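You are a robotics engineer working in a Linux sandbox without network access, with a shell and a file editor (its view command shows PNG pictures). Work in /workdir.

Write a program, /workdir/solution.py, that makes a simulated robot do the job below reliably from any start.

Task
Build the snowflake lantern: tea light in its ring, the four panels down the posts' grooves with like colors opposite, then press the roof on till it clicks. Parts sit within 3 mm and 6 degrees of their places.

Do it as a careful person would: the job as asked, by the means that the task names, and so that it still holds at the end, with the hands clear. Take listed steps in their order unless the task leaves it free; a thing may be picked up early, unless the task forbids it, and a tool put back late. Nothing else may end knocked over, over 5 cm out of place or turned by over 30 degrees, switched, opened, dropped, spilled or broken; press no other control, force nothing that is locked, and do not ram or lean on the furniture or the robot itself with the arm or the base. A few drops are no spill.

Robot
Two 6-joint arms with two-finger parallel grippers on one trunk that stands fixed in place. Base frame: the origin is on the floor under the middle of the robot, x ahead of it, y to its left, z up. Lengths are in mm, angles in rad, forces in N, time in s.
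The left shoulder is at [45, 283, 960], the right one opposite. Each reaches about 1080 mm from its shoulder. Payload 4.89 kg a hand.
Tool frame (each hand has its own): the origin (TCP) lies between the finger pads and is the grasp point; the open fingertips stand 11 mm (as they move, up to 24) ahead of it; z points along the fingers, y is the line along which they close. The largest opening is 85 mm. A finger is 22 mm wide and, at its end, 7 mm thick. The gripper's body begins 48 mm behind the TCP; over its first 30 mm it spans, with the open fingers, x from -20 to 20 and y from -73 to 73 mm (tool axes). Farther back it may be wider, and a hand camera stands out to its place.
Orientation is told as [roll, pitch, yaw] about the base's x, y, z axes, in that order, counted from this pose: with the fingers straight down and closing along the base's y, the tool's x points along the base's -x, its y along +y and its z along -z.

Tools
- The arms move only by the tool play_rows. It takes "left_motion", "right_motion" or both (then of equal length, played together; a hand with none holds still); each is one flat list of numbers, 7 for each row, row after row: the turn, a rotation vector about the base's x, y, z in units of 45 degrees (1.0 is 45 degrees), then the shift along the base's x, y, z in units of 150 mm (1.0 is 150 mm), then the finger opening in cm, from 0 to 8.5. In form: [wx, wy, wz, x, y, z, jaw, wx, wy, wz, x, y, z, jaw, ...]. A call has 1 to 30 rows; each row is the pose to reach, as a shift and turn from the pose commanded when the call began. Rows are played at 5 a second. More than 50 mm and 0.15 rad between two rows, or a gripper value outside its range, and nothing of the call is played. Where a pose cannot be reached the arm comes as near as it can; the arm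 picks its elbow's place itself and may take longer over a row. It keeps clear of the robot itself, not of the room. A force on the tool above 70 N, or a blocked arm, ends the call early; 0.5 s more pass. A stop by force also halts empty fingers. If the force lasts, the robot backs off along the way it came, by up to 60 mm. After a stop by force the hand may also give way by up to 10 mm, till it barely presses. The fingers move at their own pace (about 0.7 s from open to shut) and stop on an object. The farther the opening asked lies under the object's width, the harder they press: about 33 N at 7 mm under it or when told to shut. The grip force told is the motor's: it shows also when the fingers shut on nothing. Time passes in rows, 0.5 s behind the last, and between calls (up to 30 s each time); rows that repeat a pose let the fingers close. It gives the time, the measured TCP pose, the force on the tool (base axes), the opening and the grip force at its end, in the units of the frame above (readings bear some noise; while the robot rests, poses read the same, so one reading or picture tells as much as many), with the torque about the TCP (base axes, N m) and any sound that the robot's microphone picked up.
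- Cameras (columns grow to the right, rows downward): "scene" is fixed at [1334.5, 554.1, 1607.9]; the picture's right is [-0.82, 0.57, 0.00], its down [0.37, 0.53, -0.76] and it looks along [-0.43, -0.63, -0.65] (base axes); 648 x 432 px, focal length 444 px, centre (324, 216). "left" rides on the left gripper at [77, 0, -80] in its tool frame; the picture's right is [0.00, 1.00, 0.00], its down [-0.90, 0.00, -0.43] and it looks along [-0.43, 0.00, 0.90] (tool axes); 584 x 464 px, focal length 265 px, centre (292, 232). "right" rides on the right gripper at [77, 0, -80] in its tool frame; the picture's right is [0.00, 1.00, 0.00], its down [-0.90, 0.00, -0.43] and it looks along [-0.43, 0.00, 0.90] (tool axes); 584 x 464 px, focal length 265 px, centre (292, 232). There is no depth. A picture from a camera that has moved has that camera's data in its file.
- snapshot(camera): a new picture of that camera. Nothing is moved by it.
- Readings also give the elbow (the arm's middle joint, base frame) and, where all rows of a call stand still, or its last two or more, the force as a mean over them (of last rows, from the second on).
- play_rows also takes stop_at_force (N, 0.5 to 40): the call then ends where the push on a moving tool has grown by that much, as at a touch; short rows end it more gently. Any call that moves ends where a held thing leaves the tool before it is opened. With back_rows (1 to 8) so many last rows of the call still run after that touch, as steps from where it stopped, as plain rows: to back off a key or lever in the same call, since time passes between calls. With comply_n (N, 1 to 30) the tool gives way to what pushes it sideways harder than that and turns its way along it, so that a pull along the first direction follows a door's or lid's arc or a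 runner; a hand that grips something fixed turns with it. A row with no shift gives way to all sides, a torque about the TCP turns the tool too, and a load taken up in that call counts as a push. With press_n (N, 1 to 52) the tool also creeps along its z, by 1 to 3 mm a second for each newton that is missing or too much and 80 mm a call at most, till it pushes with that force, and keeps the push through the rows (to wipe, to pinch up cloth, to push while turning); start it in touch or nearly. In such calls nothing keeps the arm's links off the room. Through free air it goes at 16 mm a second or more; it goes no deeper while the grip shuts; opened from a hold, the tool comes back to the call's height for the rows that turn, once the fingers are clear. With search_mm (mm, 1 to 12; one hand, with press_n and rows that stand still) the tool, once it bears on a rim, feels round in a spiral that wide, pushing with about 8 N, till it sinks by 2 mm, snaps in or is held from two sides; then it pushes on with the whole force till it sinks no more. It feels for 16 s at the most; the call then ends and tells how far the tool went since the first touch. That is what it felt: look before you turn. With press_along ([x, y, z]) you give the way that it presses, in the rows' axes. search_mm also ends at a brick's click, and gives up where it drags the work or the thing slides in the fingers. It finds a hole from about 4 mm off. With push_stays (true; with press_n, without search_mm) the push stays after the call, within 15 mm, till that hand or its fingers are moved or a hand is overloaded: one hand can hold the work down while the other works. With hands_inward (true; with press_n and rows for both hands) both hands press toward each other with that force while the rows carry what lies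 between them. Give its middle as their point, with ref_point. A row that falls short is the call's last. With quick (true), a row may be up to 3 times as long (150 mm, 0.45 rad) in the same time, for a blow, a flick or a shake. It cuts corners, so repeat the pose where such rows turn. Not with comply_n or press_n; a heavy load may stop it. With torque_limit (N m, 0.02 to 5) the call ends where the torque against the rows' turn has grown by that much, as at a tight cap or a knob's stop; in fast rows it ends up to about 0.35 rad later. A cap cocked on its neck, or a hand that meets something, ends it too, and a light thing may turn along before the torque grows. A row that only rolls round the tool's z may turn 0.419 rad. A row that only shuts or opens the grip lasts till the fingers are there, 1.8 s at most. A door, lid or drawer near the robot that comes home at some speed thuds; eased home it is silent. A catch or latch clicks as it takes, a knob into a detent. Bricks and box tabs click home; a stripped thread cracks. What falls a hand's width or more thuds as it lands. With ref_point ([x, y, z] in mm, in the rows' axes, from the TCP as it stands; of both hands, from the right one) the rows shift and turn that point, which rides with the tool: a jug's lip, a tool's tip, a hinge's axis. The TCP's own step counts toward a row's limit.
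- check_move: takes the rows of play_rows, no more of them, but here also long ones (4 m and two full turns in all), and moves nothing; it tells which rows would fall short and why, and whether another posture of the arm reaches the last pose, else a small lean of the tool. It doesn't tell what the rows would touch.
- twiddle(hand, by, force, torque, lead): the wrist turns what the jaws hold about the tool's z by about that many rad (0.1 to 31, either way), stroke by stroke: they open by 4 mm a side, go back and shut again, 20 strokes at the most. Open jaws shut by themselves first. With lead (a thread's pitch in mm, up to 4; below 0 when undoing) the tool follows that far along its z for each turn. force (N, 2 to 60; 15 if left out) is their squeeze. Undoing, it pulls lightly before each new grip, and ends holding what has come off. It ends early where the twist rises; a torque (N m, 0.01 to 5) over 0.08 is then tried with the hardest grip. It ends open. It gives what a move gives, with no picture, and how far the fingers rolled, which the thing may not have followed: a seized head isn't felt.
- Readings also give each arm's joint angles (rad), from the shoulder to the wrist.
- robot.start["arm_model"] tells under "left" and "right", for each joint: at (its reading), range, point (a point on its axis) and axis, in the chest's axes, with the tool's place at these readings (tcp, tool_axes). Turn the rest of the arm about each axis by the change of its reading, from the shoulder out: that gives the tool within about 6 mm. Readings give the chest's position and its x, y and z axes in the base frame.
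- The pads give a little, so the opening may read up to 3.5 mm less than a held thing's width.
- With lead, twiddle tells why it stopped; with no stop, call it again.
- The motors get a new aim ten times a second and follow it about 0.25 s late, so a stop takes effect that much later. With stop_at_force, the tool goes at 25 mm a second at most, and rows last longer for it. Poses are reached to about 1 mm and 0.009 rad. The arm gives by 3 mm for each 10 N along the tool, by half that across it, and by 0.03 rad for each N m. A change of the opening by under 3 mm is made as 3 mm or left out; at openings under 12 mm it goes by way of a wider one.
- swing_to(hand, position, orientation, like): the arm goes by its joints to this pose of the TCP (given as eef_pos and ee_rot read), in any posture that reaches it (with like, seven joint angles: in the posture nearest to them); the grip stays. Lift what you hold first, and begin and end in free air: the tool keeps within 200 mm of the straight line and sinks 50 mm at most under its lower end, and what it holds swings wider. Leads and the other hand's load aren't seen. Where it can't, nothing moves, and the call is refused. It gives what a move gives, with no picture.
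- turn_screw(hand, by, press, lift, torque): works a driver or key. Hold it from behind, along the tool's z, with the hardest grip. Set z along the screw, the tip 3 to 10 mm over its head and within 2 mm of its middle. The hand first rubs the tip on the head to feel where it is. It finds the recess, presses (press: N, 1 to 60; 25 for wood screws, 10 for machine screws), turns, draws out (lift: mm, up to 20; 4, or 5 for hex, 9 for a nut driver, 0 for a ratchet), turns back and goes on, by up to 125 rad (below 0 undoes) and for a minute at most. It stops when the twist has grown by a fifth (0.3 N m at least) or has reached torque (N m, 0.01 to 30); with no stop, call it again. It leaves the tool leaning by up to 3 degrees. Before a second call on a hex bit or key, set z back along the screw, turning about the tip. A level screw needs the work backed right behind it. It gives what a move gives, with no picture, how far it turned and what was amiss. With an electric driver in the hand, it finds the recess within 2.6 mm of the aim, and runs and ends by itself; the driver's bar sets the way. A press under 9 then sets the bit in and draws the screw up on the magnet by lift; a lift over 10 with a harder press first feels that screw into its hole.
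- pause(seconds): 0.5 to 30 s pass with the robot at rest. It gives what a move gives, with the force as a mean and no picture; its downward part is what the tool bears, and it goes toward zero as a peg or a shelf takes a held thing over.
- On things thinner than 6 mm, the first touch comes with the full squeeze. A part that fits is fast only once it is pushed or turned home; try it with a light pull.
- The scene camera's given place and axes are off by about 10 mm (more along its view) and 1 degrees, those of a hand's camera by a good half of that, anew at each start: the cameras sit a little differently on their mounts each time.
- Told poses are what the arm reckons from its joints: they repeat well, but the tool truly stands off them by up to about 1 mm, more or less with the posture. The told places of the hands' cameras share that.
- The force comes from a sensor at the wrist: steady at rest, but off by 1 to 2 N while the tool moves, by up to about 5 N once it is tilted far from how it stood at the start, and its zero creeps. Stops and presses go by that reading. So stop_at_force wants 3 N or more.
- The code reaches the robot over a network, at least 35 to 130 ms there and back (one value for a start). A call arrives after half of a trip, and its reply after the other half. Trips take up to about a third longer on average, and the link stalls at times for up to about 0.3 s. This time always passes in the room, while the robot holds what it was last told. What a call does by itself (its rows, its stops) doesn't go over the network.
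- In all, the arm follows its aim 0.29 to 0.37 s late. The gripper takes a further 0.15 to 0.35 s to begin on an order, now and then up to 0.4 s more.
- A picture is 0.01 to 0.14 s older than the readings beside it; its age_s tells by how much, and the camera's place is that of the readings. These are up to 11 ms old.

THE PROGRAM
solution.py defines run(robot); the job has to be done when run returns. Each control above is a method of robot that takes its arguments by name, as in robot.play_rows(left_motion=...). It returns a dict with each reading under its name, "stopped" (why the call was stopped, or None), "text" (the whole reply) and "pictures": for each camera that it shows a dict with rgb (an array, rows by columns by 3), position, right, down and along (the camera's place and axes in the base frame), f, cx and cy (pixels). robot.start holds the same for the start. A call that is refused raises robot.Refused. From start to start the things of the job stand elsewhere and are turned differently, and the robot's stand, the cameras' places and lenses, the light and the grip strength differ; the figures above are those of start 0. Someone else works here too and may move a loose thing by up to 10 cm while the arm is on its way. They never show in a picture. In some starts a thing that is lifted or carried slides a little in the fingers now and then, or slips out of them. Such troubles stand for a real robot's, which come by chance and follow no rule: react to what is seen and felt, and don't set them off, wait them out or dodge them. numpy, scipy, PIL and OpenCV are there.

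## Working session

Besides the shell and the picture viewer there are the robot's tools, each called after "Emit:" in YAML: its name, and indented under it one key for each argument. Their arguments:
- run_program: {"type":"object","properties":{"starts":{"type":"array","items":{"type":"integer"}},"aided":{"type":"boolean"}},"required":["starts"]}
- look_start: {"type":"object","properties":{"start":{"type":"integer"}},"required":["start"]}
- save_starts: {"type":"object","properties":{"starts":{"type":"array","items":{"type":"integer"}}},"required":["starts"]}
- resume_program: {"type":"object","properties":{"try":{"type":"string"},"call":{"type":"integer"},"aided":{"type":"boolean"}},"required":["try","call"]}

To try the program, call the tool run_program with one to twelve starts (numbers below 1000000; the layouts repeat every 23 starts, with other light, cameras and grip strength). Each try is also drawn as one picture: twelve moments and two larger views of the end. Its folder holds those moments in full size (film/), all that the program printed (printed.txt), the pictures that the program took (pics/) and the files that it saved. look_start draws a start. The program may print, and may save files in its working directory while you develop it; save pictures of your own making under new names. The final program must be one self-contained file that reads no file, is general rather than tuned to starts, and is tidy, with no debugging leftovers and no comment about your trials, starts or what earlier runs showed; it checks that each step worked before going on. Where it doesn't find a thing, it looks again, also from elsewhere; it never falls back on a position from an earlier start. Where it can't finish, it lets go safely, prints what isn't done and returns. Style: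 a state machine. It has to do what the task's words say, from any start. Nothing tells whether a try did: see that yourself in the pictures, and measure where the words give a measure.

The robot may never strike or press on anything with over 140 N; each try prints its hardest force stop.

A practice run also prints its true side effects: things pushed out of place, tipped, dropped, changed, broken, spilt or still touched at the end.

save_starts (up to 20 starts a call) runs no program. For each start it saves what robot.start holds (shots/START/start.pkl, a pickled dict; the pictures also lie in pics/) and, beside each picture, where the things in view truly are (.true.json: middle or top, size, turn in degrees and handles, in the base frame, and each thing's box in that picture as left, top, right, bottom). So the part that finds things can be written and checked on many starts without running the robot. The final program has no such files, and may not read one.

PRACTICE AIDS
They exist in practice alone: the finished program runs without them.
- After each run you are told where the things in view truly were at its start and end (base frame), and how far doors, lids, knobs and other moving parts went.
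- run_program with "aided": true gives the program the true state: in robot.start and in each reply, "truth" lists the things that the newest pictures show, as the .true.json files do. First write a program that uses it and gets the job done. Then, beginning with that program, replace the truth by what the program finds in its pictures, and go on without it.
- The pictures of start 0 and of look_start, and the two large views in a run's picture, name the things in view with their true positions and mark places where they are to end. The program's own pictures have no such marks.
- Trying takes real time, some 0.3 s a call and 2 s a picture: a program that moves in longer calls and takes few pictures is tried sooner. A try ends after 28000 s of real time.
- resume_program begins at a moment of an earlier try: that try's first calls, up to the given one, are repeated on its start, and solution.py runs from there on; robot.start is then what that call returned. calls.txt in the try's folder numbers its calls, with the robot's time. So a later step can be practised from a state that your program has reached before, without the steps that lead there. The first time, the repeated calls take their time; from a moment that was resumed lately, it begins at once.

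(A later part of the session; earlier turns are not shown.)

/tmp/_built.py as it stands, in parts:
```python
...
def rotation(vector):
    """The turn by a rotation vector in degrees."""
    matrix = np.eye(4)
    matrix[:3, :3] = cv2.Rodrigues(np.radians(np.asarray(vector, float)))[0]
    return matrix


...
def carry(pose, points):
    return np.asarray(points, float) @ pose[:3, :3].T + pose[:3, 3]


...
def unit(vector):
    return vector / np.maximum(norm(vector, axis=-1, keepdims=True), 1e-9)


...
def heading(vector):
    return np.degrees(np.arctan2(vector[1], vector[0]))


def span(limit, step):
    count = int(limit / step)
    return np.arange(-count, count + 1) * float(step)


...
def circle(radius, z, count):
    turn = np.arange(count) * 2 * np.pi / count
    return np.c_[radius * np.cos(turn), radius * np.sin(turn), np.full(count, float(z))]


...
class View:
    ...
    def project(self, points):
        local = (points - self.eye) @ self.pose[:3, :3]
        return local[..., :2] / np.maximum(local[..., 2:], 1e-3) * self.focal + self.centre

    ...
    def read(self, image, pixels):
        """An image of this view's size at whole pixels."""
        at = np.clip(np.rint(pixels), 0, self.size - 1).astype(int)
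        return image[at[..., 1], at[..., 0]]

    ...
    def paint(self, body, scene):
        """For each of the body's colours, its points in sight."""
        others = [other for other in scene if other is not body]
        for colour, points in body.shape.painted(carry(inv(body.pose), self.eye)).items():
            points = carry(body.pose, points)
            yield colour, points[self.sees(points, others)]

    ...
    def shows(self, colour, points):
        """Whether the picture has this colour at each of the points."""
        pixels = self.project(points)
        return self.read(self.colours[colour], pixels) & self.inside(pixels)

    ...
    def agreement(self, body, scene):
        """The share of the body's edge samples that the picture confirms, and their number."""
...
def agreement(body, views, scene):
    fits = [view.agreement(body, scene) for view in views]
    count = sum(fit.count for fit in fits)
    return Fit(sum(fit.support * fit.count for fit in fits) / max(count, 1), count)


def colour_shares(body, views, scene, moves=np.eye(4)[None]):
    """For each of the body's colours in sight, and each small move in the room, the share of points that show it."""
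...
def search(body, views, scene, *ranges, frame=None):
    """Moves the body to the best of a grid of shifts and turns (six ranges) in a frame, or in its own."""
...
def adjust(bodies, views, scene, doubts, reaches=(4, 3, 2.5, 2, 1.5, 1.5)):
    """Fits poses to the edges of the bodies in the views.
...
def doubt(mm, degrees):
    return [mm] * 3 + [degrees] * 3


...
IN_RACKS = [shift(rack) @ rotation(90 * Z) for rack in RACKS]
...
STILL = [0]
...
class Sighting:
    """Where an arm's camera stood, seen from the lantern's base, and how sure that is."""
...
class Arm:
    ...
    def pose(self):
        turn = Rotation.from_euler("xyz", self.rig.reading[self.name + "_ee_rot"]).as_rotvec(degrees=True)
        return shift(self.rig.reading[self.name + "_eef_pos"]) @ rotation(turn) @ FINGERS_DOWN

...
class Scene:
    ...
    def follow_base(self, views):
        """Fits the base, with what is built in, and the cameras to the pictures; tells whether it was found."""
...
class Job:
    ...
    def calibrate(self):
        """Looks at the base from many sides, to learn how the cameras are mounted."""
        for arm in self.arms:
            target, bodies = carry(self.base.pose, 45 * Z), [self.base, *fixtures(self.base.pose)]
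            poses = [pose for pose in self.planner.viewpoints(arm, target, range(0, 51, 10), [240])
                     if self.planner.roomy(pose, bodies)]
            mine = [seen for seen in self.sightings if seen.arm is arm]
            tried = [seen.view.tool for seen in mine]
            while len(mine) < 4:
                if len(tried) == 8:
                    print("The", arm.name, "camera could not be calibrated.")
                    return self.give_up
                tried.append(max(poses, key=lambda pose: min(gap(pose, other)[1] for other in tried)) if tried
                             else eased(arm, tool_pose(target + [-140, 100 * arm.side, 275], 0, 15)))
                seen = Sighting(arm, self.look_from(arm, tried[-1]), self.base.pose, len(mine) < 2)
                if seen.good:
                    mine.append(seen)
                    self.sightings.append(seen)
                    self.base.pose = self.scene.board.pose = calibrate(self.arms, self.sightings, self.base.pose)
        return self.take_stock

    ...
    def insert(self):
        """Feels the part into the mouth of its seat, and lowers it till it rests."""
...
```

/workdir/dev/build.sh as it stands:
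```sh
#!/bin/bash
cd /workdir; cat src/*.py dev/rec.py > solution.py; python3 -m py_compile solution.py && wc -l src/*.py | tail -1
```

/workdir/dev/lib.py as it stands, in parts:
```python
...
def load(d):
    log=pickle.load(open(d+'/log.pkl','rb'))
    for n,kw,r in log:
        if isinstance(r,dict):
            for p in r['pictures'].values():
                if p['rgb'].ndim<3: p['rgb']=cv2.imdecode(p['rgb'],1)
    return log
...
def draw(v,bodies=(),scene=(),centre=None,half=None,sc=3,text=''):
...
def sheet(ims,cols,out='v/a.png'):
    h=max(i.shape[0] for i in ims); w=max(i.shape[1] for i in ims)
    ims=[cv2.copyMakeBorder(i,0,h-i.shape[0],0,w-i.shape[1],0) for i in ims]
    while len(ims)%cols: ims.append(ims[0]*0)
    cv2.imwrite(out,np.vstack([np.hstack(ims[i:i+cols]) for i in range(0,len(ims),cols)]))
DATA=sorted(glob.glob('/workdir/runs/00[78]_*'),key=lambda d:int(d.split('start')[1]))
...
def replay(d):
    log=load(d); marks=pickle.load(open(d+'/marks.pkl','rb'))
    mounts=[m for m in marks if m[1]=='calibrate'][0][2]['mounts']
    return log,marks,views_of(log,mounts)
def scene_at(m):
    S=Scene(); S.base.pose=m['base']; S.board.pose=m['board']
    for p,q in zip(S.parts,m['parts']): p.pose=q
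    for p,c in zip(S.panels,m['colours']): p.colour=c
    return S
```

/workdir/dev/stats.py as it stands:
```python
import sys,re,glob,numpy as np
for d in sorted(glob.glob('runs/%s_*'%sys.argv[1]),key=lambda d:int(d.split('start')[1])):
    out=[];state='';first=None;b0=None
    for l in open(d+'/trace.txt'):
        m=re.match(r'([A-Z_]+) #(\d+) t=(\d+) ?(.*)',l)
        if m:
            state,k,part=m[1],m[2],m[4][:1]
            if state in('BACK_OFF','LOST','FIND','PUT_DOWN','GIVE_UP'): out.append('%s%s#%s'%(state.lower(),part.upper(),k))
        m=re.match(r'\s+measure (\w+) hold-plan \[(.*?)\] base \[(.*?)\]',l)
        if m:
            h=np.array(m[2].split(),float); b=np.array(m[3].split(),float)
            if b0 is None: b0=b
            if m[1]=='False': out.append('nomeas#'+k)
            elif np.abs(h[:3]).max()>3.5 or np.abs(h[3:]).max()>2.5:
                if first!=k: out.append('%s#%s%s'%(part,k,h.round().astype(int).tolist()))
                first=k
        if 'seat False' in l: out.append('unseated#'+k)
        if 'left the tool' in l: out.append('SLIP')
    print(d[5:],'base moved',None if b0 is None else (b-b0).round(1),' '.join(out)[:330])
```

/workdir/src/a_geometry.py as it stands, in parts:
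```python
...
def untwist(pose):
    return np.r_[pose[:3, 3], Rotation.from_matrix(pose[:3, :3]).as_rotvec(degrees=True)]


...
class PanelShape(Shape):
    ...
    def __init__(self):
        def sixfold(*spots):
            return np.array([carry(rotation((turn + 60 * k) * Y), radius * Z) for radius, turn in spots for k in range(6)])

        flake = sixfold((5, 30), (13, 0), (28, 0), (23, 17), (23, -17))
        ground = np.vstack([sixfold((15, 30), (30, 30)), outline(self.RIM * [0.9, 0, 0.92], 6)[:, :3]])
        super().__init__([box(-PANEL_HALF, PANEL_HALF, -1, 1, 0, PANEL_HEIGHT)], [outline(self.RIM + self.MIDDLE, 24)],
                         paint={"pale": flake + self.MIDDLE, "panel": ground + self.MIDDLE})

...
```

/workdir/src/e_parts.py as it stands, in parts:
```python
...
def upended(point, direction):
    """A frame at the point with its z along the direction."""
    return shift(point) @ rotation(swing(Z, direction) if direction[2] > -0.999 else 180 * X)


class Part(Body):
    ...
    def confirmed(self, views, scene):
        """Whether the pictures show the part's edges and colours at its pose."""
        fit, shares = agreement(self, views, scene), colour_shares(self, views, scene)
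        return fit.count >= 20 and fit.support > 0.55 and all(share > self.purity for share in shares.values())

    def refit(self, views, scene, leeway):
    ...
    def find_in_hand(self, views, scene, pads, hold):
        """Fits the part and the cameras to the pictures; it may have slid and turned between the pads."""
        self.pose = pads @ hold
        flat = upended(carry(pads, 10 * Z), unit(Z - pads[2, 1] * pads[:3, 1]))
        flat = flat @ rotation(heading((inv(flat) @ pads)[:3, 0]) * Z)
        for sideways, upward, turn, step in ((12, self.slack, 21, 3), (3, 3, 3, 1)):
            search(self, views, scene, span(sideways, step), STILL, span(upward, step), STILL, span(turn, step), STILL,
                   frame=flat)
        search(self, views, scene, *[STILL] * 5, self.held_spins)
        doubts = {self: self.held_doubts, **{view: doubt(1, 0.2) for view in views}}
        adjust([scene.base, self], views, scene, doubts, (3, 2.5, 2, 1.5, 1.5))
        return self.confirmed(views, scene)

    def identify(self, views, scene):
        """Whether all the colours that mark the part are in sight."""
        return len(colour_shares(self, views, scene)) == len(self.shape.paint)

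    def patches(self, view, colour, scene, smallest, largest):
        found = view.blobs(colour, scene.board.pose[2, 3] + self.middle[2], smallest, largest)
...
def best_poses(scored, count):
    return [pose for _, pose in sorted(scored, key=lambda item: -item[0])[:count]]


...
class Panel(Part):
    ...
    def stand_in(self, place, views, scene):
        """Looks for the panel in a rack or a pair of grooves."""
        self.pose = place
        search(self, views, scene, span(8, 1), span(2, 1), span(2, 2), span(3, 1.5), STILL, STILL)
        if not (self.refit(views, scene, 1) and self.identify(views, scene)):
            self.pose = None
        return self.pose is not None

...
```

View /workdir/v/a.png

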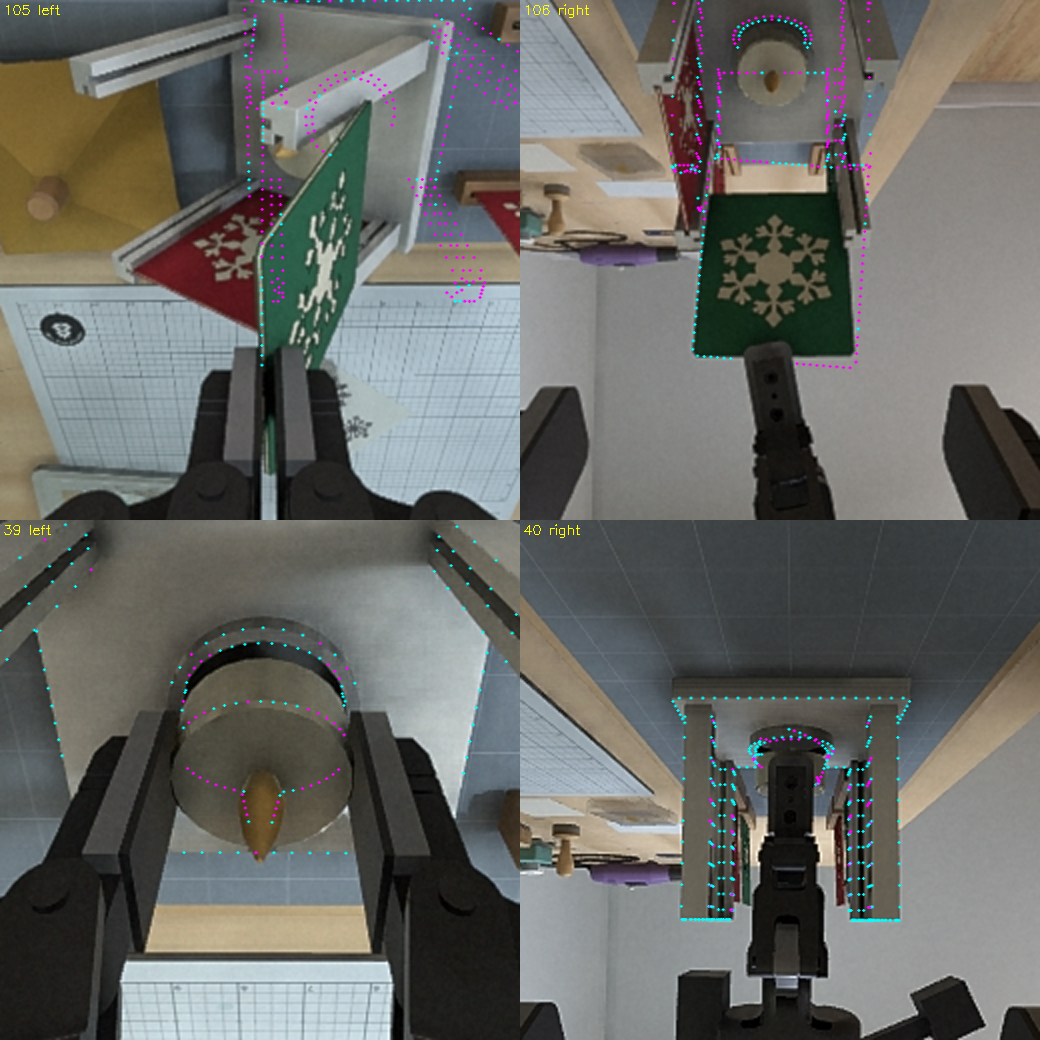

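```bash
cd /workdir; python3 - <<'EOF'
p='/workdir/src/e_parts.py'; s=open(p).read()
a=s.index('        self.pose = pads @ hold\n'); b=s.index('        doubts = {self: self.held_doubts')
s=s[:a]+'''        flat = upended(carry(pads, 10 * Z), unit(Z - pads[2, 1] * pads[:3, 1]))
        flat = flat @ rotation(heading((inv(flat) @ pads)[:3, 0]) * Z)
        near = span(3, 1), STILL, span(3, 1), STILL, span(3, 1), STILL
        far = span(12, 2), STILL, span(self.slack, 2), STILL, span(21, 3), STILL
        scored = []
        for grids in ([near], [far, near]):
            self.pose = pads @ hold
            for grid in grids:
                search(self, views, scene, *grid, frame=flat)
            search(self, views, scene, *[STILL] * 5, self.held_spins)
            adjust([self], views, scene, {self: self.held_doubts}, (3, 2, 1.5))
            colours = np.prod(list(colour_shares(self, views, scene).values()))
            scored.append((agreement(self, views, scene).support + colours - 0.05 * len(grids), self.pose))
        self.pose = best_poses(scored, 1)[0]
'''+s[b:]
s=s.replace("adjust([scene.base, self], views, scene, doubts, (3, 2.5, 2, 1.5, 1.5))","adjust([scene.base, self], views, scene, doubts, (2.5, 2, 1.5, 1.5))")
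open(p,'w').write(s)
EOF
(python3 dev/t_replay.py 013_start121 013_start123 013_start124 012_start108 > /tmp/r1.txt 2>&1 &  python3 dev/t_replay.py 012_start101 012_start110 012_start112 012_start105 013_start113 > /tmp/r2.txt 2>&1; wait); cat /tmp/r1.txt /tmp/r2.txt | sed -E 's/  ok [01]\.(9|0)[0-9]\/[0-9]+\{[^}]*\}/ ./g' | cut -c1-330
```

```text
== 013_start121
 stock 2s t 0.0 0.95/519{yel:1.0,cre:0.94} | g 0.1 0.94/329{pal:1.0,pan:0.96} | r 0.1 0.88/295{pal:1.0,pan:1.0} | r 0.4 0.81/230{pal:0.9,pan:0.86} | g 2.4 0.76/238{pal:1.0,pan:0.95} | r 0.0 0.94/616{yel:0.99} |
  appr #22 t True 0.99/88{yel:1.0,cre:1.0}  ok 0.87/108{yel:1.0,cre:0.83}  ok 0.85/116{yel:1.0,cre:0.83}  rel True True True 0.83/174{yel:1.0,cre:1.0}
  appr #51 p True 0.75/44{} . .  rel True True True 1.00/64{pal:1.0,pan:0.97}
  appr #76 p True 1.00/44{} . .  rel True True True 0.95/64{pal:1.0,pan:0.94}
  appr #108 p True 0.89/45{} . .  rel True True True 0.96/46{pal:1.0,pan:0.93}
  appr #136 p True 0.95/44{}  MEAS #145 True 8.2 0.3 0.97/119{pal:1.0,pan:1.0}  MEAS #150 True 10.4 0.2 0.98/114{pal:1.0,pan:1.0}  MEAS #159 True 14.4 0.4 0.96/112{pal:1.0,pan:1.0}  MEAS #163 True 17.3 0.2 0.97/111{pal:1.0,pan:1.0}  MEAS #170 True 11.7 0.3 1.00/107{pal:1.0,pan:0.97}  MEAS #180 True 12.1 0.2 0.97/113{pal:1.0,pan:
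  appr #287 r True 0.97/123{yel:1.0} . .  rel True True True 0.85/227{yel:0.98}
== 013_start123
 stock 1s t 0.0 0.96/393{yel:1.0,cre:0.94} | g 0.1 0.89/332{pal:1.0,pan:0.97} | r 0.1 0.95/377{pal:1.0,pan:0.98} | r 0.3 0.82/227{pal:1.0,pan:0.93} | g 0.1 0.88/298{pal:1.0,pan:0.94} | r 0.0 0.88/772{yel:0.97} |
  appr #22 t True 0.99/88{yel:1.0,cre:0.92}  ok 0.88/105{yel:1.0,cre:0.92} . .  rel True True True 0.77/175{yel:1.0,cre:0.96}
  appr #50 p True 1.00/44{} . .  rel True True True 0.97/64{pal:1.0,pan:0.81}
  appr #75 p True 1.00/44{} . .  rel True True True 0.88/66{pal:1.0,pan:0.89}
  appr #101 p True 1.00/44{} . . . . . . . . . .  MEAS #162 True 1.2 0.2 0.99/119{pal:1.0,pan:1.0} . . .  rel True True True 1.00/46{pal:1.0,pan:1.0}
  appr #204 p True 1.00/44{} . .  rel True False True 0.76/68{pal:1.0,pan:0.75}
  appr #228 r True 0.89/126{yel:0.96}  ok 0.89/179{yel:0.95}  MEAS #241 True 2.8 3.0 0.86/190{yel:0.95}  ok 0.89/190{yel:0.95}  ok 0.88/190{yel:0.95}  ok 0.86/190{yel:0.95}  rel True True True 0.79/228{yel:0.98}
== 013_start124
 stock 2s t 0.0 0.79/451{yel:1.0,cre:0.97} | g 0.1 0.80/345{pal:0.99,pan:0.84} | r 0.0 0.81/361{pal:1.0,pan:0.9} | r 0.1 0.80/221{pal:1.0,pan:0.82} | p NONE r 0.1 0.86/468{yel:0.99} |
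  appr #22 t True 0.92/87{yel:1.0,cre:1.0}  ok 0.81/115{yel:1.0,cre:0.83}  ok 0.83/117{yel:1.0,cre:0.83}  rel True True True 0.78/175{yel:1.0,cre:1.0}
  appr #45 p True 0.95/43{} . .  rel True True True 0.98/58{pal:1.0,pan:0.89}
  appr #71 p True 0.95/44{} . .  rel True True True 0.95/63{pal:1.0,pan:0.81}
  appr #95 p True 1.00/44{} . . . . . . . . . .  rel True True True 0.96/46{pal:1.0,pan:0.79}
  appr #193 p True 0.98/44{} . .  rel True False True 0.41/68{pal:1.0,pan:0.67}
  appr #217 r True 0.88/119{yel:1.0}  ok 0.81/178{yel:0.95}  ok 0.88/179{yel:0.95}  rel True True True 0.79/224{yel:0.98}
== 012_start108
 stock 2s t 0.0 0.89/522{yel:0.96,cre:0.99} | g 0.0 0.77/315{pal:1.0,pan:0.82} | r 0.2 0.90/357{pal:1.0,pan:0.95} | r 0.9 0.92/200{pal:1.0,pan:0.89} | g 2.7 0.67/236{pal:1.0,pan:0.8} | r 0.0 0.89/712{yel:0.96} |
  appr #22 t True 0.91/85{yel:1.0,cre:1.0}  ok 0.84/110{yel:1.0,cre:0.83}  ok 0.80/115{yel:1.0,cre:0.83}  rel True True True 0.82/175{yel:1.0,cre:1.0}
  appr #45 p True 0.73/45{} . .  rel True True True 1.00/58{pal:1.0,pan:0.96}
  appr #69 p True 0.98/44{} . .  rel True True True 0.81/57{pal:1.0,pan:0.82}
  appr #100 p True 0.98/44{}  appr #103 p True 1.00/38{}  MEAS #112 True 28.5 0.2 1.00/116{pal:1.0,pan:1.0}  MEAS #117 True 14.2 0.1 0.99/115{pal:1.0,pan:1.0}  MEAS #127 True 7.5 0.3 0.95/115{pal:1.0,pan:1.0}  MEAS #133 True 5.8 0.2 0.97/115{pal:1.0,pan:1.0}  rel True True True 0.90/68{pal:1.0,pan:0.91}
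  appr #144 p True 0.75/44{} . .  rel True True True 0.93/69{pal:1.0,pan:1.0}
  appr #168 r True 0.93/122{yel:1.0}  ok 0.88/183{yel:0.98}  ok 0.88/181{yel:0.98}  rel True True True 0.82/197{yel:0.95}
== 012_start101
 stock 2s t 0.0 0.85/464{yel:1.0,cre:0.95} | g 0.1 0.80/349{pal:1.0,pan:0.91} | r 0.3 0.93/374{pal:1.0,pan:0.96} | r 0.2 0.83/212{pal:1.0,pan:0.99} | g 0.1 0.93/282{pal:1.0,pan:0.86} | r 0.0 0.89/497{yel:0.99} |
  appr #22 t True 0.98/87{yel:1.0,cre:1.0}  ok 0.87/106{yel:1.0,cre:0.92} .  rel True True True 0.84/175{yel:1.0,cre:0.96}
  appr #44 p True 0.91/44{} . .  rel True True True 1.00/58{pal:1.0,pan:1.0}
  appr #72 p True 1.00/44{} . . .  rel True True True 0.97/61{pal:1.0,pan:0.75}
  appr #107 p True 1.00/44{}  appr #121 p True 0.74/47{}  appr #133 p True 0.67/46{}  appr #145 p True 0.70/47{}== 012_start110
 stock 2s t 0.0 0.88/338{yel:1.0,cre:0.95} | g 0.2 0.72/348{pal:1.0,pan:0.83} | r 0.4 0.90/384{pal:1.0,pan:0.94} | r 0.1 0.62/256{pal:0.99,pan:0.82} | p NONE r 0.0 0.88/625{yel:0.98} |
  appr #22 t True 1.00/23{cre:0.67}== 012_start112
 stock 1s t 0.1 0.95/445{yel:1.0,cre:0.88} | g 0.0 0.89/343{pal:1.0,pan:0.95} | r 0.3 0.92/385{pal:1.0,pan:1.0} | r 0.4 0.83/219{pal:0.99,pan:0.98} | g 0.1 0.96/293{pal:1.0,pan:0.9} | r 0.0 0.93/595{yel:1.0} |
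  appr #22 t True 0.98/87{yel:1.0,cre:0.92} . .  rel True True True 0.84/176{yel:1.0,cre:0.96}
  appr #48 p True 1.00/44{}  appr #62 p True 0.72/32{}  MEAS #71 True 22.4 2.6 0.95/112{pal:1.0,pan:1.0}  MEAS #74 True 22.3 2.6 0.94/112{pal:1.0,pan:1.0}  MEAS #77 True 22.2 2.6 0.95/112{pal:1.0,pan:1.0}  MEAS #80 True 22.2 2.6 0.95/112{pal:1.0,pan:1.0}  MEAS #83 True 22.2 2.6 0.94/112{pal:1.0,pan:1.0}  MEAS #86 True 22.3 2.6 0
 stock 2s t 0.0 0.96/448{yel:1.0,cre:0.87} | g 0.1 0.85/353{pal:1.0,pan:0.98} | r 0.2 0.94/364{pal:1.0,pan:1.0} | r 0.3 0.80/263{pal:0.99,pan:1.0} | g 0.2 0.92/277{pal:1.0,pan:1.0} | r 0.0 0.92/490{yel:0.99} |
  appr #22 t False 0.20/87{yel:0.0,cre:0.42}  appr #25 t False 0.23/87{yel:0.0,cre:0.0}  appr #28 t True 0.97/89{yel:1.0,cre:0.92}  ok 0.87/110{yel:1.0,cre:0.92} .  rel True True True 0.82/176{yel:1.0,cre:0.96}
  appr #54 p True 1.00/36{} . .  rel True True True 1.00/61{pal:1.0,pan:0.92}
  appr #79 p True 1.00/44{} . .  rel True True True 0.98/62{pal:1.0,pan:0.94}
  appr #103 p True 0.98/44{} . .  rel True True True 0.98/46{pal:1.0,pan:1.0}
  appr #130 p True 1.00/44{} . .  rel True True True 0.99/68{pal:1.0,pan:1.0}
  appr #158 r True 0.91/122{yel:1.0} . . .  rel True True True 0.90/192{yel:0.95}
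== 013_start113
 stock 2s t 0.0 0.92/595{yel:1.0,cre:0.94} | g 0.1 0.76/340{pal:1.0,pan:0.88} | r 0.1 0.90/358{pal:1.0,pan:0.93} | r 0.5 0.72/274{pal:1.0,pan:0.85} | g 0.5 0.82/274{pal:1.0,pan:0.75} | r 0.0 0.85/604{yel:0.98} |
  appr #22 t True 0.99/87{yel:1.0,cre:1.0}  ok 0.82/110{yel:1.0,cre:0.83}  ok 0.87/105{yel:1.0,cre:0.83}  rel True True True 0.80/174{yel:1.0,cre:1.0}
  appr #46 p True 1.00/38{}  ok 0.88/115{pal:1.0,pan:1.0} .  rel True True True 0.98/66{pal:1.0,pan:0.81}
  appr #78 p True 1.00/44{} . .  rel True True True 1.00/66{pal:1.0,pan:0.89}
  appr #104 p True 1.00/44{} . .  rel True False True 0.98/46{pal:1.0,pan:0.75}
  appr #137 p True 0.89/44{}  ok 0.82/116{pal:1.0,pan:1.0}  ok 0.85/116{pal:1.0,pan:1.0}  rel True True True 0.97/68{pal:1.0,pan:0.97}
  appr #167 r True 0.84/118{yel:1.0}  ok 0.84/174{yel:0.95}  ok 0.84/174{yel:0.95}  rel True True True 0.84/223{yel:0.98}
```

```bash
cd /workdir; cat > dev/t_ground.py <<'EOF'
import sys; sys.path.insert(0,'dev')
from lib import *
ims=[];H=np.zeros(36);N=np.zeros(36)
for d in sys.argv[1:]:
    log,marks,views=replay('runs/'+d)
    for i,(k,name,m) in enumerate(marks):
        if name=='release' and 1<=m['part']<=4:
            S=scene_at(m); p=S.parts[m['part']]; vs=[v for v in views if v.i<k][-2:]; p.pose=S.base.pose@m['plan'][2]
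            b=S.follow_base(vs); p.pose=S.base.pose@m['plan'][2]; adjust([p],vs,S,{p:doubt(1,1.5)})
            sh=colour_shares(p,vs,S)
            for v in vs:
                pts=dict(v.paint(p,S)).get('panel')
                if pts is None or not len(pts): continue
                hit=v.shows('panel',pts)
                if sh['panel'][0]<0.78 and len(ims)<6:
                    im=draw(v,[],S,p.centre,60,3,'%s %d %s'%(d,v.i,v.cam)); c=v.project(p.centre)
                    for q,h in zip(v.project(pts),hit):
                        cv2.circle(im,tuple(((q-[int(c[0]-60),int(c[1]-60)]+.5)*3).astype(int).tolist()),2,(255,255,0) if h else (255,0,255),-1)
                    ims.append(im)
sheet(ims,3)
EOF
python3 dev/t_ground.py 013_start123 013_start124 013_start113 012_start101
```

```text
(no output)
```

View /workdir/v/a.png

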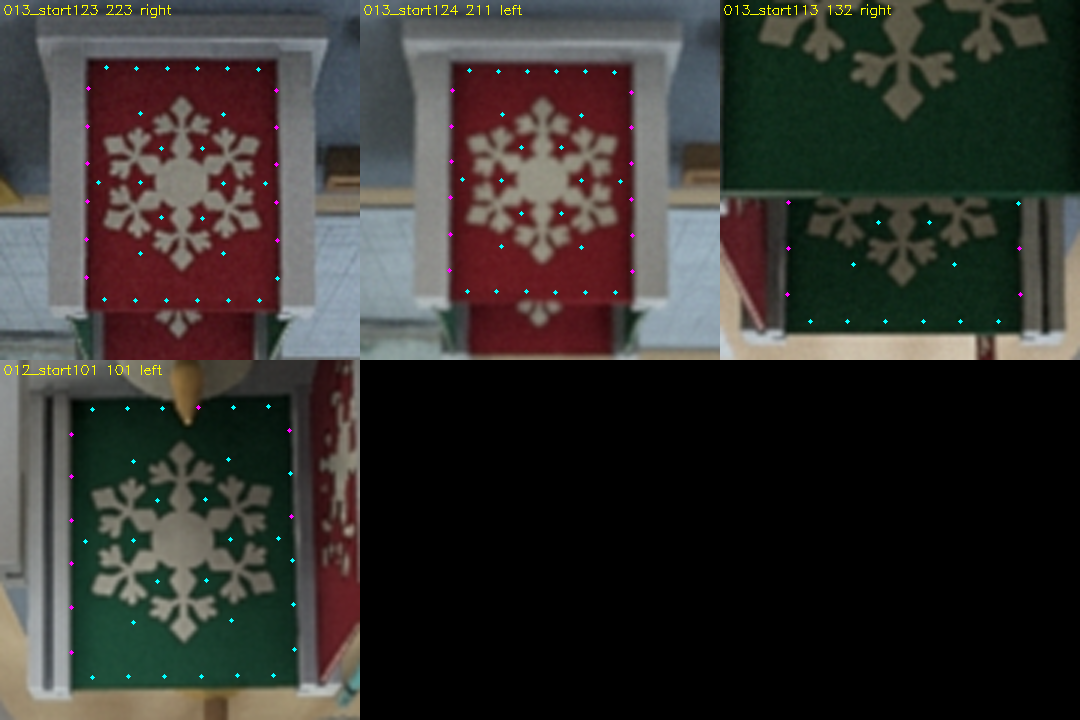

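```bash
cd /workdir; python3 - <<'EOF'
p='/workdir/src/a_geometry.py'; s=open(p).read()
s=s.replace("self.RIM * [0.9, 0, 0.92]","self.RIM * [0.83, 0, 0.9]")
open(p,'w').write(s)
p='/workdir/src/e_parts.py'; s=open(p).read()
s=s.replace('''        return fit.count >= 20 and fit.support > 0.55 and all(share > self.purity for share in shares.values())
''','''        needed = 0.35 if shares.get("pale", 0) > 0.9 and shares.get("panel", 0) > 0.9 else 0.55
        return fit.count >= 20 and fit.support > needed and all(share > self.purity for share in shares.values())
''')
open(p,'w').write(s)
EOF
cat > dev/t_stock.py <<'EOF'
import sys; sys.path.insert(0,'dev')
from lib import *
ims=[]
def sh(p,vs,S): return '%.2f/%d'%agreement(p,vs,S)+str({c[:3]:round(float(s[0]),2) for c,s in colour_shares(p,vs,S).items()}).replace("'",'').replace(' ','')
for d in sys.argv[1:]:
    log,marks,views=replay('runs/'+d)
    k,name,m=[m for m in marks if m[1]=='take_stock'][0]
    S=scene_at(m); vs=[]
    for v in views:
        if v.i<k:
            s=Sighting(None,v,S.base.pose,False)
            if s.good: v.pose=S.base.pose@s.camera; vs.append(v)
    for p in S.parts: p.pose=None
    for p,r in zip(S.panels,IN_RACKS): p.pose=S.board.pose@r
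    out=[]
    for p,r in zip(S.panels,IN_RACKS):
        ok=p.stand_in(p.pose,vs,S)
        if ok: out.append('%s %s'%(untwist(inv(S.board.pose@r)@p.pose).round(1),sh(p,vs,S)))
        else:
            p.pose=S.board.pose@r; out.append('NONE '+sh(p,vs,S))
    print(d,*out[2:])
    if d==sys.argv[1]: ims=[draw(v,[S.panels[3]],S,S.panels[3].centre,70,2,'%d'%v.i) for v in vs]
sheet(ims,4)
EOF
python3 dev/t_stock.py 013_start124 013_start121 012_start108 012_start110 013_start113 013_start115 013_start116
```

```text
013_start124 [-0.4 -2.5 -0.3 -2.4 -0.6  0.4] 0.79/220{pal:1.0,pan:0.85} [ 0.2 -3.4 -0.9 -2.2  0.1  0.3] 0.81/246{pal:1.0,pan:0.78}
013_start121 [-2.  -0.3 -0.  -1.2  0.5 -0.5] 0.81/230{pal:0.9,pan:0.86} [ 0.4 -3.3  0.4 -2.7 -0.5  0.8] 0.79/244{pal:1.0,pan:1.0}
012_start108 [-3.1 -0.9  2.3 -1.8 -0.5 -0.2] 0.92/200{pal:1.0,pan:0.89} [-1.4 -1.9  0.9 -2.1 -0.1  0. ] 0.67/236{pal:1.0,pan:0.82}
012_start110 [-1.4 -2.2 -0.8 -2.1 -0.   0.1] 0.62/256{pal:0.99,pan:0.85} [-0.1 -2.8 -1.1 -1.9  0.1 -0.1] 0.79/254{pal:1.0,pan:0.72}
013_start113 [-0.3 -2.9 -0.2 -2.6 -0.9  0.1] 0.72/274{pal:1.0,pan:0.88} [ 0.  -3.4 -0.7 -2.4 -0.2 -0.1] 0.82/274{pal:1.0,pan:0.79}
013_start115 [-0.7 -1.7 -0.2 -1.8 -0.2  0. ] 0.85/212{pal:0.98,pan:0.96} [ 0.5 -3.2 -0.6 -2.3 -0.3  0.7] 0.97/272{pal:1.0,pan:0.99}
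013_start116 [ 0.7 -3.1  0.3 -2.9 -1.5  0.8] 0.83/241{pal:0.99,pan:0.99} [ 0.4 -2.9  0.1 -2.3 -0.4  0.7] 0.94/295{pal:1.0,pan:0.95}
```

View /workdir/v/a.png

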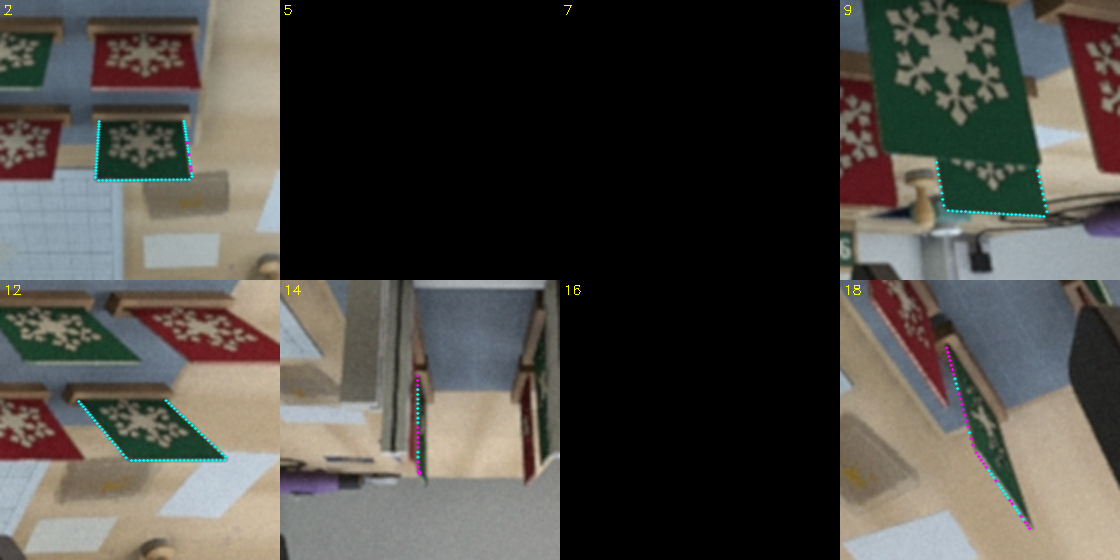

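```bash
cd /workdir; cat > dev/t_rack2.py <<'EOF'
import sys; sys.path.insert(0,'dev')
from lib import *
for d in DATA[:23:3]:
    log=pickle.load(open(d+'/log.pkl','rb')); T=log[0][2]['truth']
    if d==DATA[0]: print([t for t in T if 'panel' in t['name']][0]); print([t['name'] for t in T])
    b=[t for t in T if t['name'].startswith('lantern') or 'base' in t['name']][0]
    out=[]
    for t in T:
        if 'panel' in t['name'] and 'rack' not in t['name']:
            out.append('%s t%s y%s'%((np.array(t['centre'])-b['centre']).round(1)[:2],t.get('tilt'),t.get('turn',t.get('yaw'))))
    print(d[-8:],b.get('turn',b.get('yaw')),*out)
EOF
python3 dev/t_rack2.py
```

```text
{'name': 'red lantern panel', 'centre': [794.0, 222.0, 856.0], 'size': [76.0, 2.0, 94.0], 'yaw': -90.0, 'tilt': 2, 'foot_top_z': [809.0, 903.0]}
['battery tea light', 'red lantern panel', 'green lantern panel', 'red lantern panel', 'green lantern panel', 'lantern roof', 'lantern base']
7_start0 -39.0 [-144.  476.] t2 y-90.0 [-56. 476.] t2 y-90.0 [-56. 368.] t2 y-90.0 [-144.  368.] t2 y-90.0
7_start3 -81.0 [-99. 437.] t2 y-90.0 [-11. 437.] t2 y-90.0 [-11. 329.] t2 y-90.0 [-99. 329.] t2 y-90.0
7_start6 69.0 [-22. 495.] t2 y-90.0 [ 66. 495.] t2 y-90.0 [ 66. 387.] t2 y-90.0 [-22. 387.] t2 y-90.0
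7_start9 -14.0 [-72. 512.] t2 y-90.0 [ 16. 512.] t2 y-90.0 [ 16. 404.] t2 y-90.0 [-72. 404.] t2 y-90.0
_start12 135.0 [-32. 515.] t2 y-90.0 [ 56. 515.] t2 y-90.0 [ 56. 407.] t2 y-90.0 [-32. 407.] t2 y-90.0
_start16 24.0 [-136.  399.] t2 y-90.0 [-48. 399.] t2 y-90.0 [-48. 291.] t2 y-90.0 [-136.  291.] t2 y-90.0
_start21 78.0 [-31. 459.] t2 y-90.0 [ 57. 459.] t2 y-90.0 [ 57. 351.] t2 y-90.0 [-31. 351.] t2 y-90.0
```

```bash
cd /workdir; dev/build.sh; python3 -m pyflakes /tmp/_built.py 2>/dev/null | head
```

```text
 1604 total
```

Emit:
run_program:
  starts: [101,112,110,114,125,126]

```text
start 101: the program ran to its end; ended at 340 s after 180 calls; force stops 0; side effects: none; picture: runs/014_start101/film.png
truly, at the start (base frame, mm): battery tea light middle [732.0, -21.0, 823.0], turned -21.0 degrees; red lantern panel middle [794.0, 72.0, 856.0], turned -90.0 degrees; green lantern panel middle [882.0, 72.0, 856.0], turned -90.0 degrees; red lantern panel middle [882.0, -36.0, 856.0], turned -90.0 degrees; green lantern panel middle [794.0, -36.0, 856.0], turned -90.0 degrees; lantern roof middle [866.0, -440.0, 836.0], turned -14.0 degrees; lantern base middle [838.0, -150.0, 862.0], turned -90.0 degrees; lantern project board middle [838.0, -150.0, 812.0], turned -90.0 degrees
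truly, at the end (base frame, mm): red lantern panel middle [797.0, -150.0, 868.0], turned -90.0 degrees; green lantern panel middle [838.0, -109.0, 868.0], turned 0.0 degrees; lantern roof middle [838.0, -150.0, 938.0], turned 0.0 degrees
The lantern is built.
t=340 calls=181 {'approach': 6}

start 112: the program ran to its end; ended at 355 s after 194 calls; force stops 0; side effects: none; picture: runs/014_start112/film.png
truly, at the start (base frame, mm): battery tea light middle [770.0, -158.0, 826.0], turned 104.0 degrees; red lantern panel middle [794.0, 172.0, 856.0], turned -90.0 degrees; green lantern panel middle [882.0, 172.0, 856.0], turned -90.0 degrees; red lantern panel middle [882.0, 64.0, 856.0], turned -90.0 degrees; green lantern panel middle [794.0, 64.0, 856.0], turned -90.0 degrees; lantern roof middle [823.0, -316.0, 837.0], turned -147.0 degrees
truly, at the end (base frame, mm): green lantern panel middle [838.0, -9.0, 868.0], turned 0.0 degrees; red lantern panel middle [798.0, -50.0, 868.0], turned -90.0 degrees; green lantern panel middle [838.0, -91.0, 868.0], turned 0.0 degrees; lantern roof middle [838.0, -50.0, 938.0], turned -180.0 degrees
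The lantern is built.
t=355 calls=195 {'approach': 6, 'back_off': 1}

start 110: the program ran to its end; ended at 352 s after 188 calls; force stops 0; side effects: none; picture: runs/014_start110/film.png
truly, at the start (base frame, mm): battery tea light middle [837.0, 30.0, 826.0], turned 116.0 degrees; red lantern panel middle [794.0, 122.0, 856.0], turned -90.0 degrees; green lantern panel middle [882.0, 122.0, 856.0], turned -90.0 degrees; red lantern panel middle [882.0, 14.0, 856.0], turned -90.0 degrees; green lantern panel middle [794.0, 14.0, 856.0], turned -90.0 degrees; lantern roof middle [893.0, -329.0, 837.0], turned 148.0 degrees
truly, at the end (base frame, mm): red lantern panel middle [797.0, -100.0, 868.0], turned 90.0 degrees; green lantern panel middle [837.0, -59.0, 868.0], turned 0.0 degrees; green lantern panel middle [838.0, -141.0, 868.0], turned 0.0 degrees; lantern roof middle [838.0, -100.0, 938.0], turned 180.0 degrees
The lantern is built.
t=352 calls=189 {'approach': 6}

start 114: the program ran to its end; ended at 483 s after 229 calls; force stops 0; side effects: none; picture: runs/014_start114/film.png
truly, at the start (base frame, mm): battery tea light middle [943.0, 186.0, 824.0], turned 158.0 degrees; red lantern panel middle [794.0, 272.0, 856.0], turned -90.0 degrees; green lantern panel middle [882.0, 272.0, 856.0], turned -90.0 degrees; red lantern panel middle [882.0, 164.0, 856.0], turned -90.0 degrees; green lantern panel middle [794.0, 164.0, 856.0], turned -90.0 degrees; lantern roof middle [869.0, -99.0, 837.0], turned 93.0 degrees; lantern base middle [838.0, 50.0, 862.0], turned -90.0 degrees; lantern project board middle [838.0, 50.0, 812.0], turned -90.0 degrees
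truly, at the end (base frame, mm): battery tea light middle [837.0, 50.0, 838.0], turned 158.0 degrees; red lantern panel middle [878.0, 49.0, 868.0], turned 90.0 degrees; green lantern panel middle [837.0, 8.0, 868.0], turned 1.0 degrees; red lantern panel middle [949.0, 157.0, 809.0], turned -90.0 degrees; green lantern panel middle [837.0, 90.0, 868.0], turned 0.0 degrees; lantern roof middle [869.0, -99.0, 837.0], turned 93.0 degrees
No hand can take the red panel where it seems to lie.
No hand can take the red panel where it seems to lie.
No hand can take the red panel where it seems to lie.
No hand can take the red panel where it seems to lie.
No hand can take the red panel where it seems to lie.
No hand can take the red panel where it seems to lie.
Not built in: red panel, roof
t=483 calls=230 {'find': 7, 'approach': 12, 'lost': 1}

start 125: the program ran to its end; ended at 423 s after 222 calls; force stops 0; side effects: none; picture: runs/014_start125/film.png
truly, at the start (base frame, mm): battery tea light middle [680.0, 47.0, 823.0], turned 176.0 degrees; red lantern panel middle [744.0, 172.0, 856.0], turned -90.0 degrees; green lantern panel middle [832.0, 172.0, 856.0], turned -90.0 degrees; red lantern panel middle [832.0, 64.0, 856.0], turned -90.0 degrees; green lantern panel middle [744.0, 64.0, 856.0], turned -90.0 degrees; lantern roof middle [733.0, -267.0, 837.0], turned -102.0 degrees; lantern base middle [788.0, -50.0, 862.0], turned -90.0 degrees; lantern project board middle [788.0, -50.0, 812.0], turned -90.0 degrees
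truly, at the end (base frame, mm): green lantern panel middle [788.0, -9.0, 868.0], turned 0.0 degrees; red lantern panel middle [747.0, -51.0, 868.0], turned 90.0 degrees; green lantern panel middle [788.0, -91.0, 868.0], turned 0.0 degrees; lantern roof middle [788.0, -50.0, 938.0], turned -90.0 degrees
The lantern is built.
t=423 calls=223 {'find': 2, 'approach': 7, 'lost': 1}

start 126: the program ran to its end; ended at 349 s after 187 calls; force stops 0; side effects: none; picture: runs/014_start126/film.png
truly, at the start (base frame, mm): battery tea light middle [926.0, 109.0, 826.0], turned 70.0 degrees; red lantern panel middle [794.0, 272.0, 856.0], turned -90.0 degrees; green lantern panel middle [882.0, 272.0, 856.0], turned -90.0 degrees; red lantern panel middle [882.0, 164.0, 856.0], turned -90.0 degrees; green lantern panel middle [794.0, 164.0, 856.0], turned -90.0 degrees; lantern roof middle [866.0, -100.0, 837.0], turned 93.0 degrees; lantern base middle [838.0, 50.0, 862.0], turned -90.0 degrees; lantern project board middle [838.0, 50.0, 812.0], turned -90.0 degrees
truly, at the end (base frame, mm): red lantern panel middle [837.0, 9.0, 868.0], turned -180.0 degrees; red lantern panel middle [837.0, 91.0, 868.0], turned -180.0 degrees; green lantern panel middle [796.0, 50.0, 868.0], turned -90.0 degrees; lantern roof middle [837.0, 50.0, 938.0], turned 90.0 degrees
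The lantern is built.
t=349 calls=188 {'approach': 6}
```

```bash
cd /workdir; python3 dev/stats.py 014; grep -n "LOST" runs/014_start114/trace.txt runs/014_start125/trace.txt; awk '/^LOST/{f=NR} {a[NR]=$0} END{for(i=f-14;i<f+22;i++) print a[i]}' runs/014_start114/trace.txt | cut -c1-200;  echo; awk '/^LOST/{f=NR} {a[NR]=$0} END{for(i=f-12;i<f+22;i++) print a[i]}' runs/014_start125/trace.txt | cut -c1-200
```

```text
014_start101 base moved [-0.1  0.5  0.1] r#136[-1, -1, -14, 0, 0, 0]
014_start110 base moved [-0.7  0.6  0. ] 
014_start112 base moved [ 0.4 -0.7  0.6] t#29[0, -1, -6, 0, 0, 0] g#78[-1, 0, -6, 0, 0, 0] g#110[-2, 0, -5, 0, 2, 0] back_offG#120 g#121[-2, 0, -10, 0, 3, 0] r#145[0, 0, -23, 0, 1, 0]
014_start114 base moved [-1.4 -0.2  0.2] unseated#38 t#53[0, -1, -4, 0, 0, 0] lostR#174 findR#177 findR#184 findR#191 findR#198 findR#206 findR#214 findR#222 give_upR#229
014_start125 base moved [-0.3 -0.5 -0.3] SLIP lostR#136 findR#139 findR#150
014_start126 base moved [-1.1 -0.1 -0.1] 
runs/014_start114/trace.txt:149:LOST #174 t=330 red panel
runs/014_start125/trace.txt:124:LOST #136 t=260 red panel
     [call 159] stopped in row 11 (left hand): the force on the tool changed by as much as was asked; the  | None
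   lower -5.0 True h=0.3 [0.3 0.3 0.2]
RELEASE #160 t=304 green panel
      base True 0.89/416
      conf green panel True 0.83/23 1.00/22 {'pale': 1.0, 'panel': 1.0}
   seat True [ 0.  -0.1 -0.1  0.4  0.2 -1.4]
CHOOSE #166 t=315 green panel
APPROACH #166 t=315 red panel
      conf red panel True 1.00/44 {}
   plan left c0.5 lean0 z74 final [-41.   0.] ('red panel', (array([883., 164., 858.]), 0))
GRASP #168 t=320 red panel
   width 2.0 force [ 0.2  0.5 -0.2]
TRANSPORT #172 t=326 red panel
     [call 173] None | thud
LOST #174 t=330 red panel
CHOOSE #177 t=336 red panel
FIND #177 t=336 red panel
      conf red panel True 0.62/64 {}
      conf red panel True 0.84/45 {}
      conf red panel False 0.52/65 {'pale': 1.0, 'panel': 0.0}
      conf red panel True 0.86/44 {}
      conf red panel True 0.70/23 {}
      conf red panel False 0.35/23 {}
      conf red panel False 0.00/0 {}
      conf red panel False 0.00/0 {}
      conf red panel True 0.98/96 {'pale': 1.0, 'panel': 1.0}
   ('red panel', (array([949., 158., 811.]), 85)) 
INSPECT #179 t=341 red panel
      conf red panel True 0.89/96 0.97/96 {'pale': 1.0, 'panel': 1.0}
   ('red panel', (array([949., 157., 810.]), 85)) 
CHOOSE #184 t=355 red panel
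APPROACH #184 t=355 red panel
CHOOSE #184 t=355 red panel
FIND #184 t=355 red panel
      conf red panel False 0.44/18 {}
      conf red panel False 0.40/68 {}

RELEASE #122 t=234 green panel
      base True 0.91/419
      conf green panel True 0.96/24 0.95/22 {'pale': 1.0, 'panel': 1.0}
   seat True [-0.   0.   0.6 -0.1  0.   0.1]
CHOOSE #128 t=246 green panel
APPROACH #128 t=246 red panel
      conf red panel True 0.86/44 {}
   plan left c0.5 lean0 z74 final [-41.   0.] ('red panel', (array([832.,  64., 857.]), 2))
GRASP #130 t=250 red panel
   width 2.1 force [ 0.   1.7 -0.5]
TRANSPORT #134 t=256 red panel
     [call 135] stopped in row 4 (left hand): the held thing left the tool; the commanded pose is now the  | None
LOST #136 t=260 red panel
CHOOSE #139 t=267 red panel
FIND #139 t=267 red panel
      conf red panel True 0.68/65 {}
      conf red panel True 0.77/44 {}
      conf red panel False 0.55/65 {'pale': 1.0, 'panel': 0.0}
      conf red panel True 0.82/44 {}
      conf red panel False 0.00/0 {}
      conf red panel True 0.57/23 {}
      conf red panel False 0.00/0 {}
      conf red panel False 0.00/0 {}
      conf red panel True 1.00/24 {'panel': 1.0}
      conf red panel True 0.74/23 {}
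      conf red panel False 0.48/64 {'pale': 1.0, 'panel': 0.0}
      conf red panel True 0.98/64 {'pale': 1.0, 'panel': 1.0}
   ('red panel', (array([831.,  65., 857.]), 2)) 
INSPECT #144 t=280 red panel
      base True 0.94/319
      conf red panel True 0.89/44 0.87/31 {}
      conf red panel False 0.61/64 0.20/50 {'pale': 1.0, 'panel': 0.0}
      conf red panel True 0.91/44 0.93/30 {}
      conf red panel False 0.15/39 0.19/64 {'pale': 1.0, 'panel': 0.0}
```

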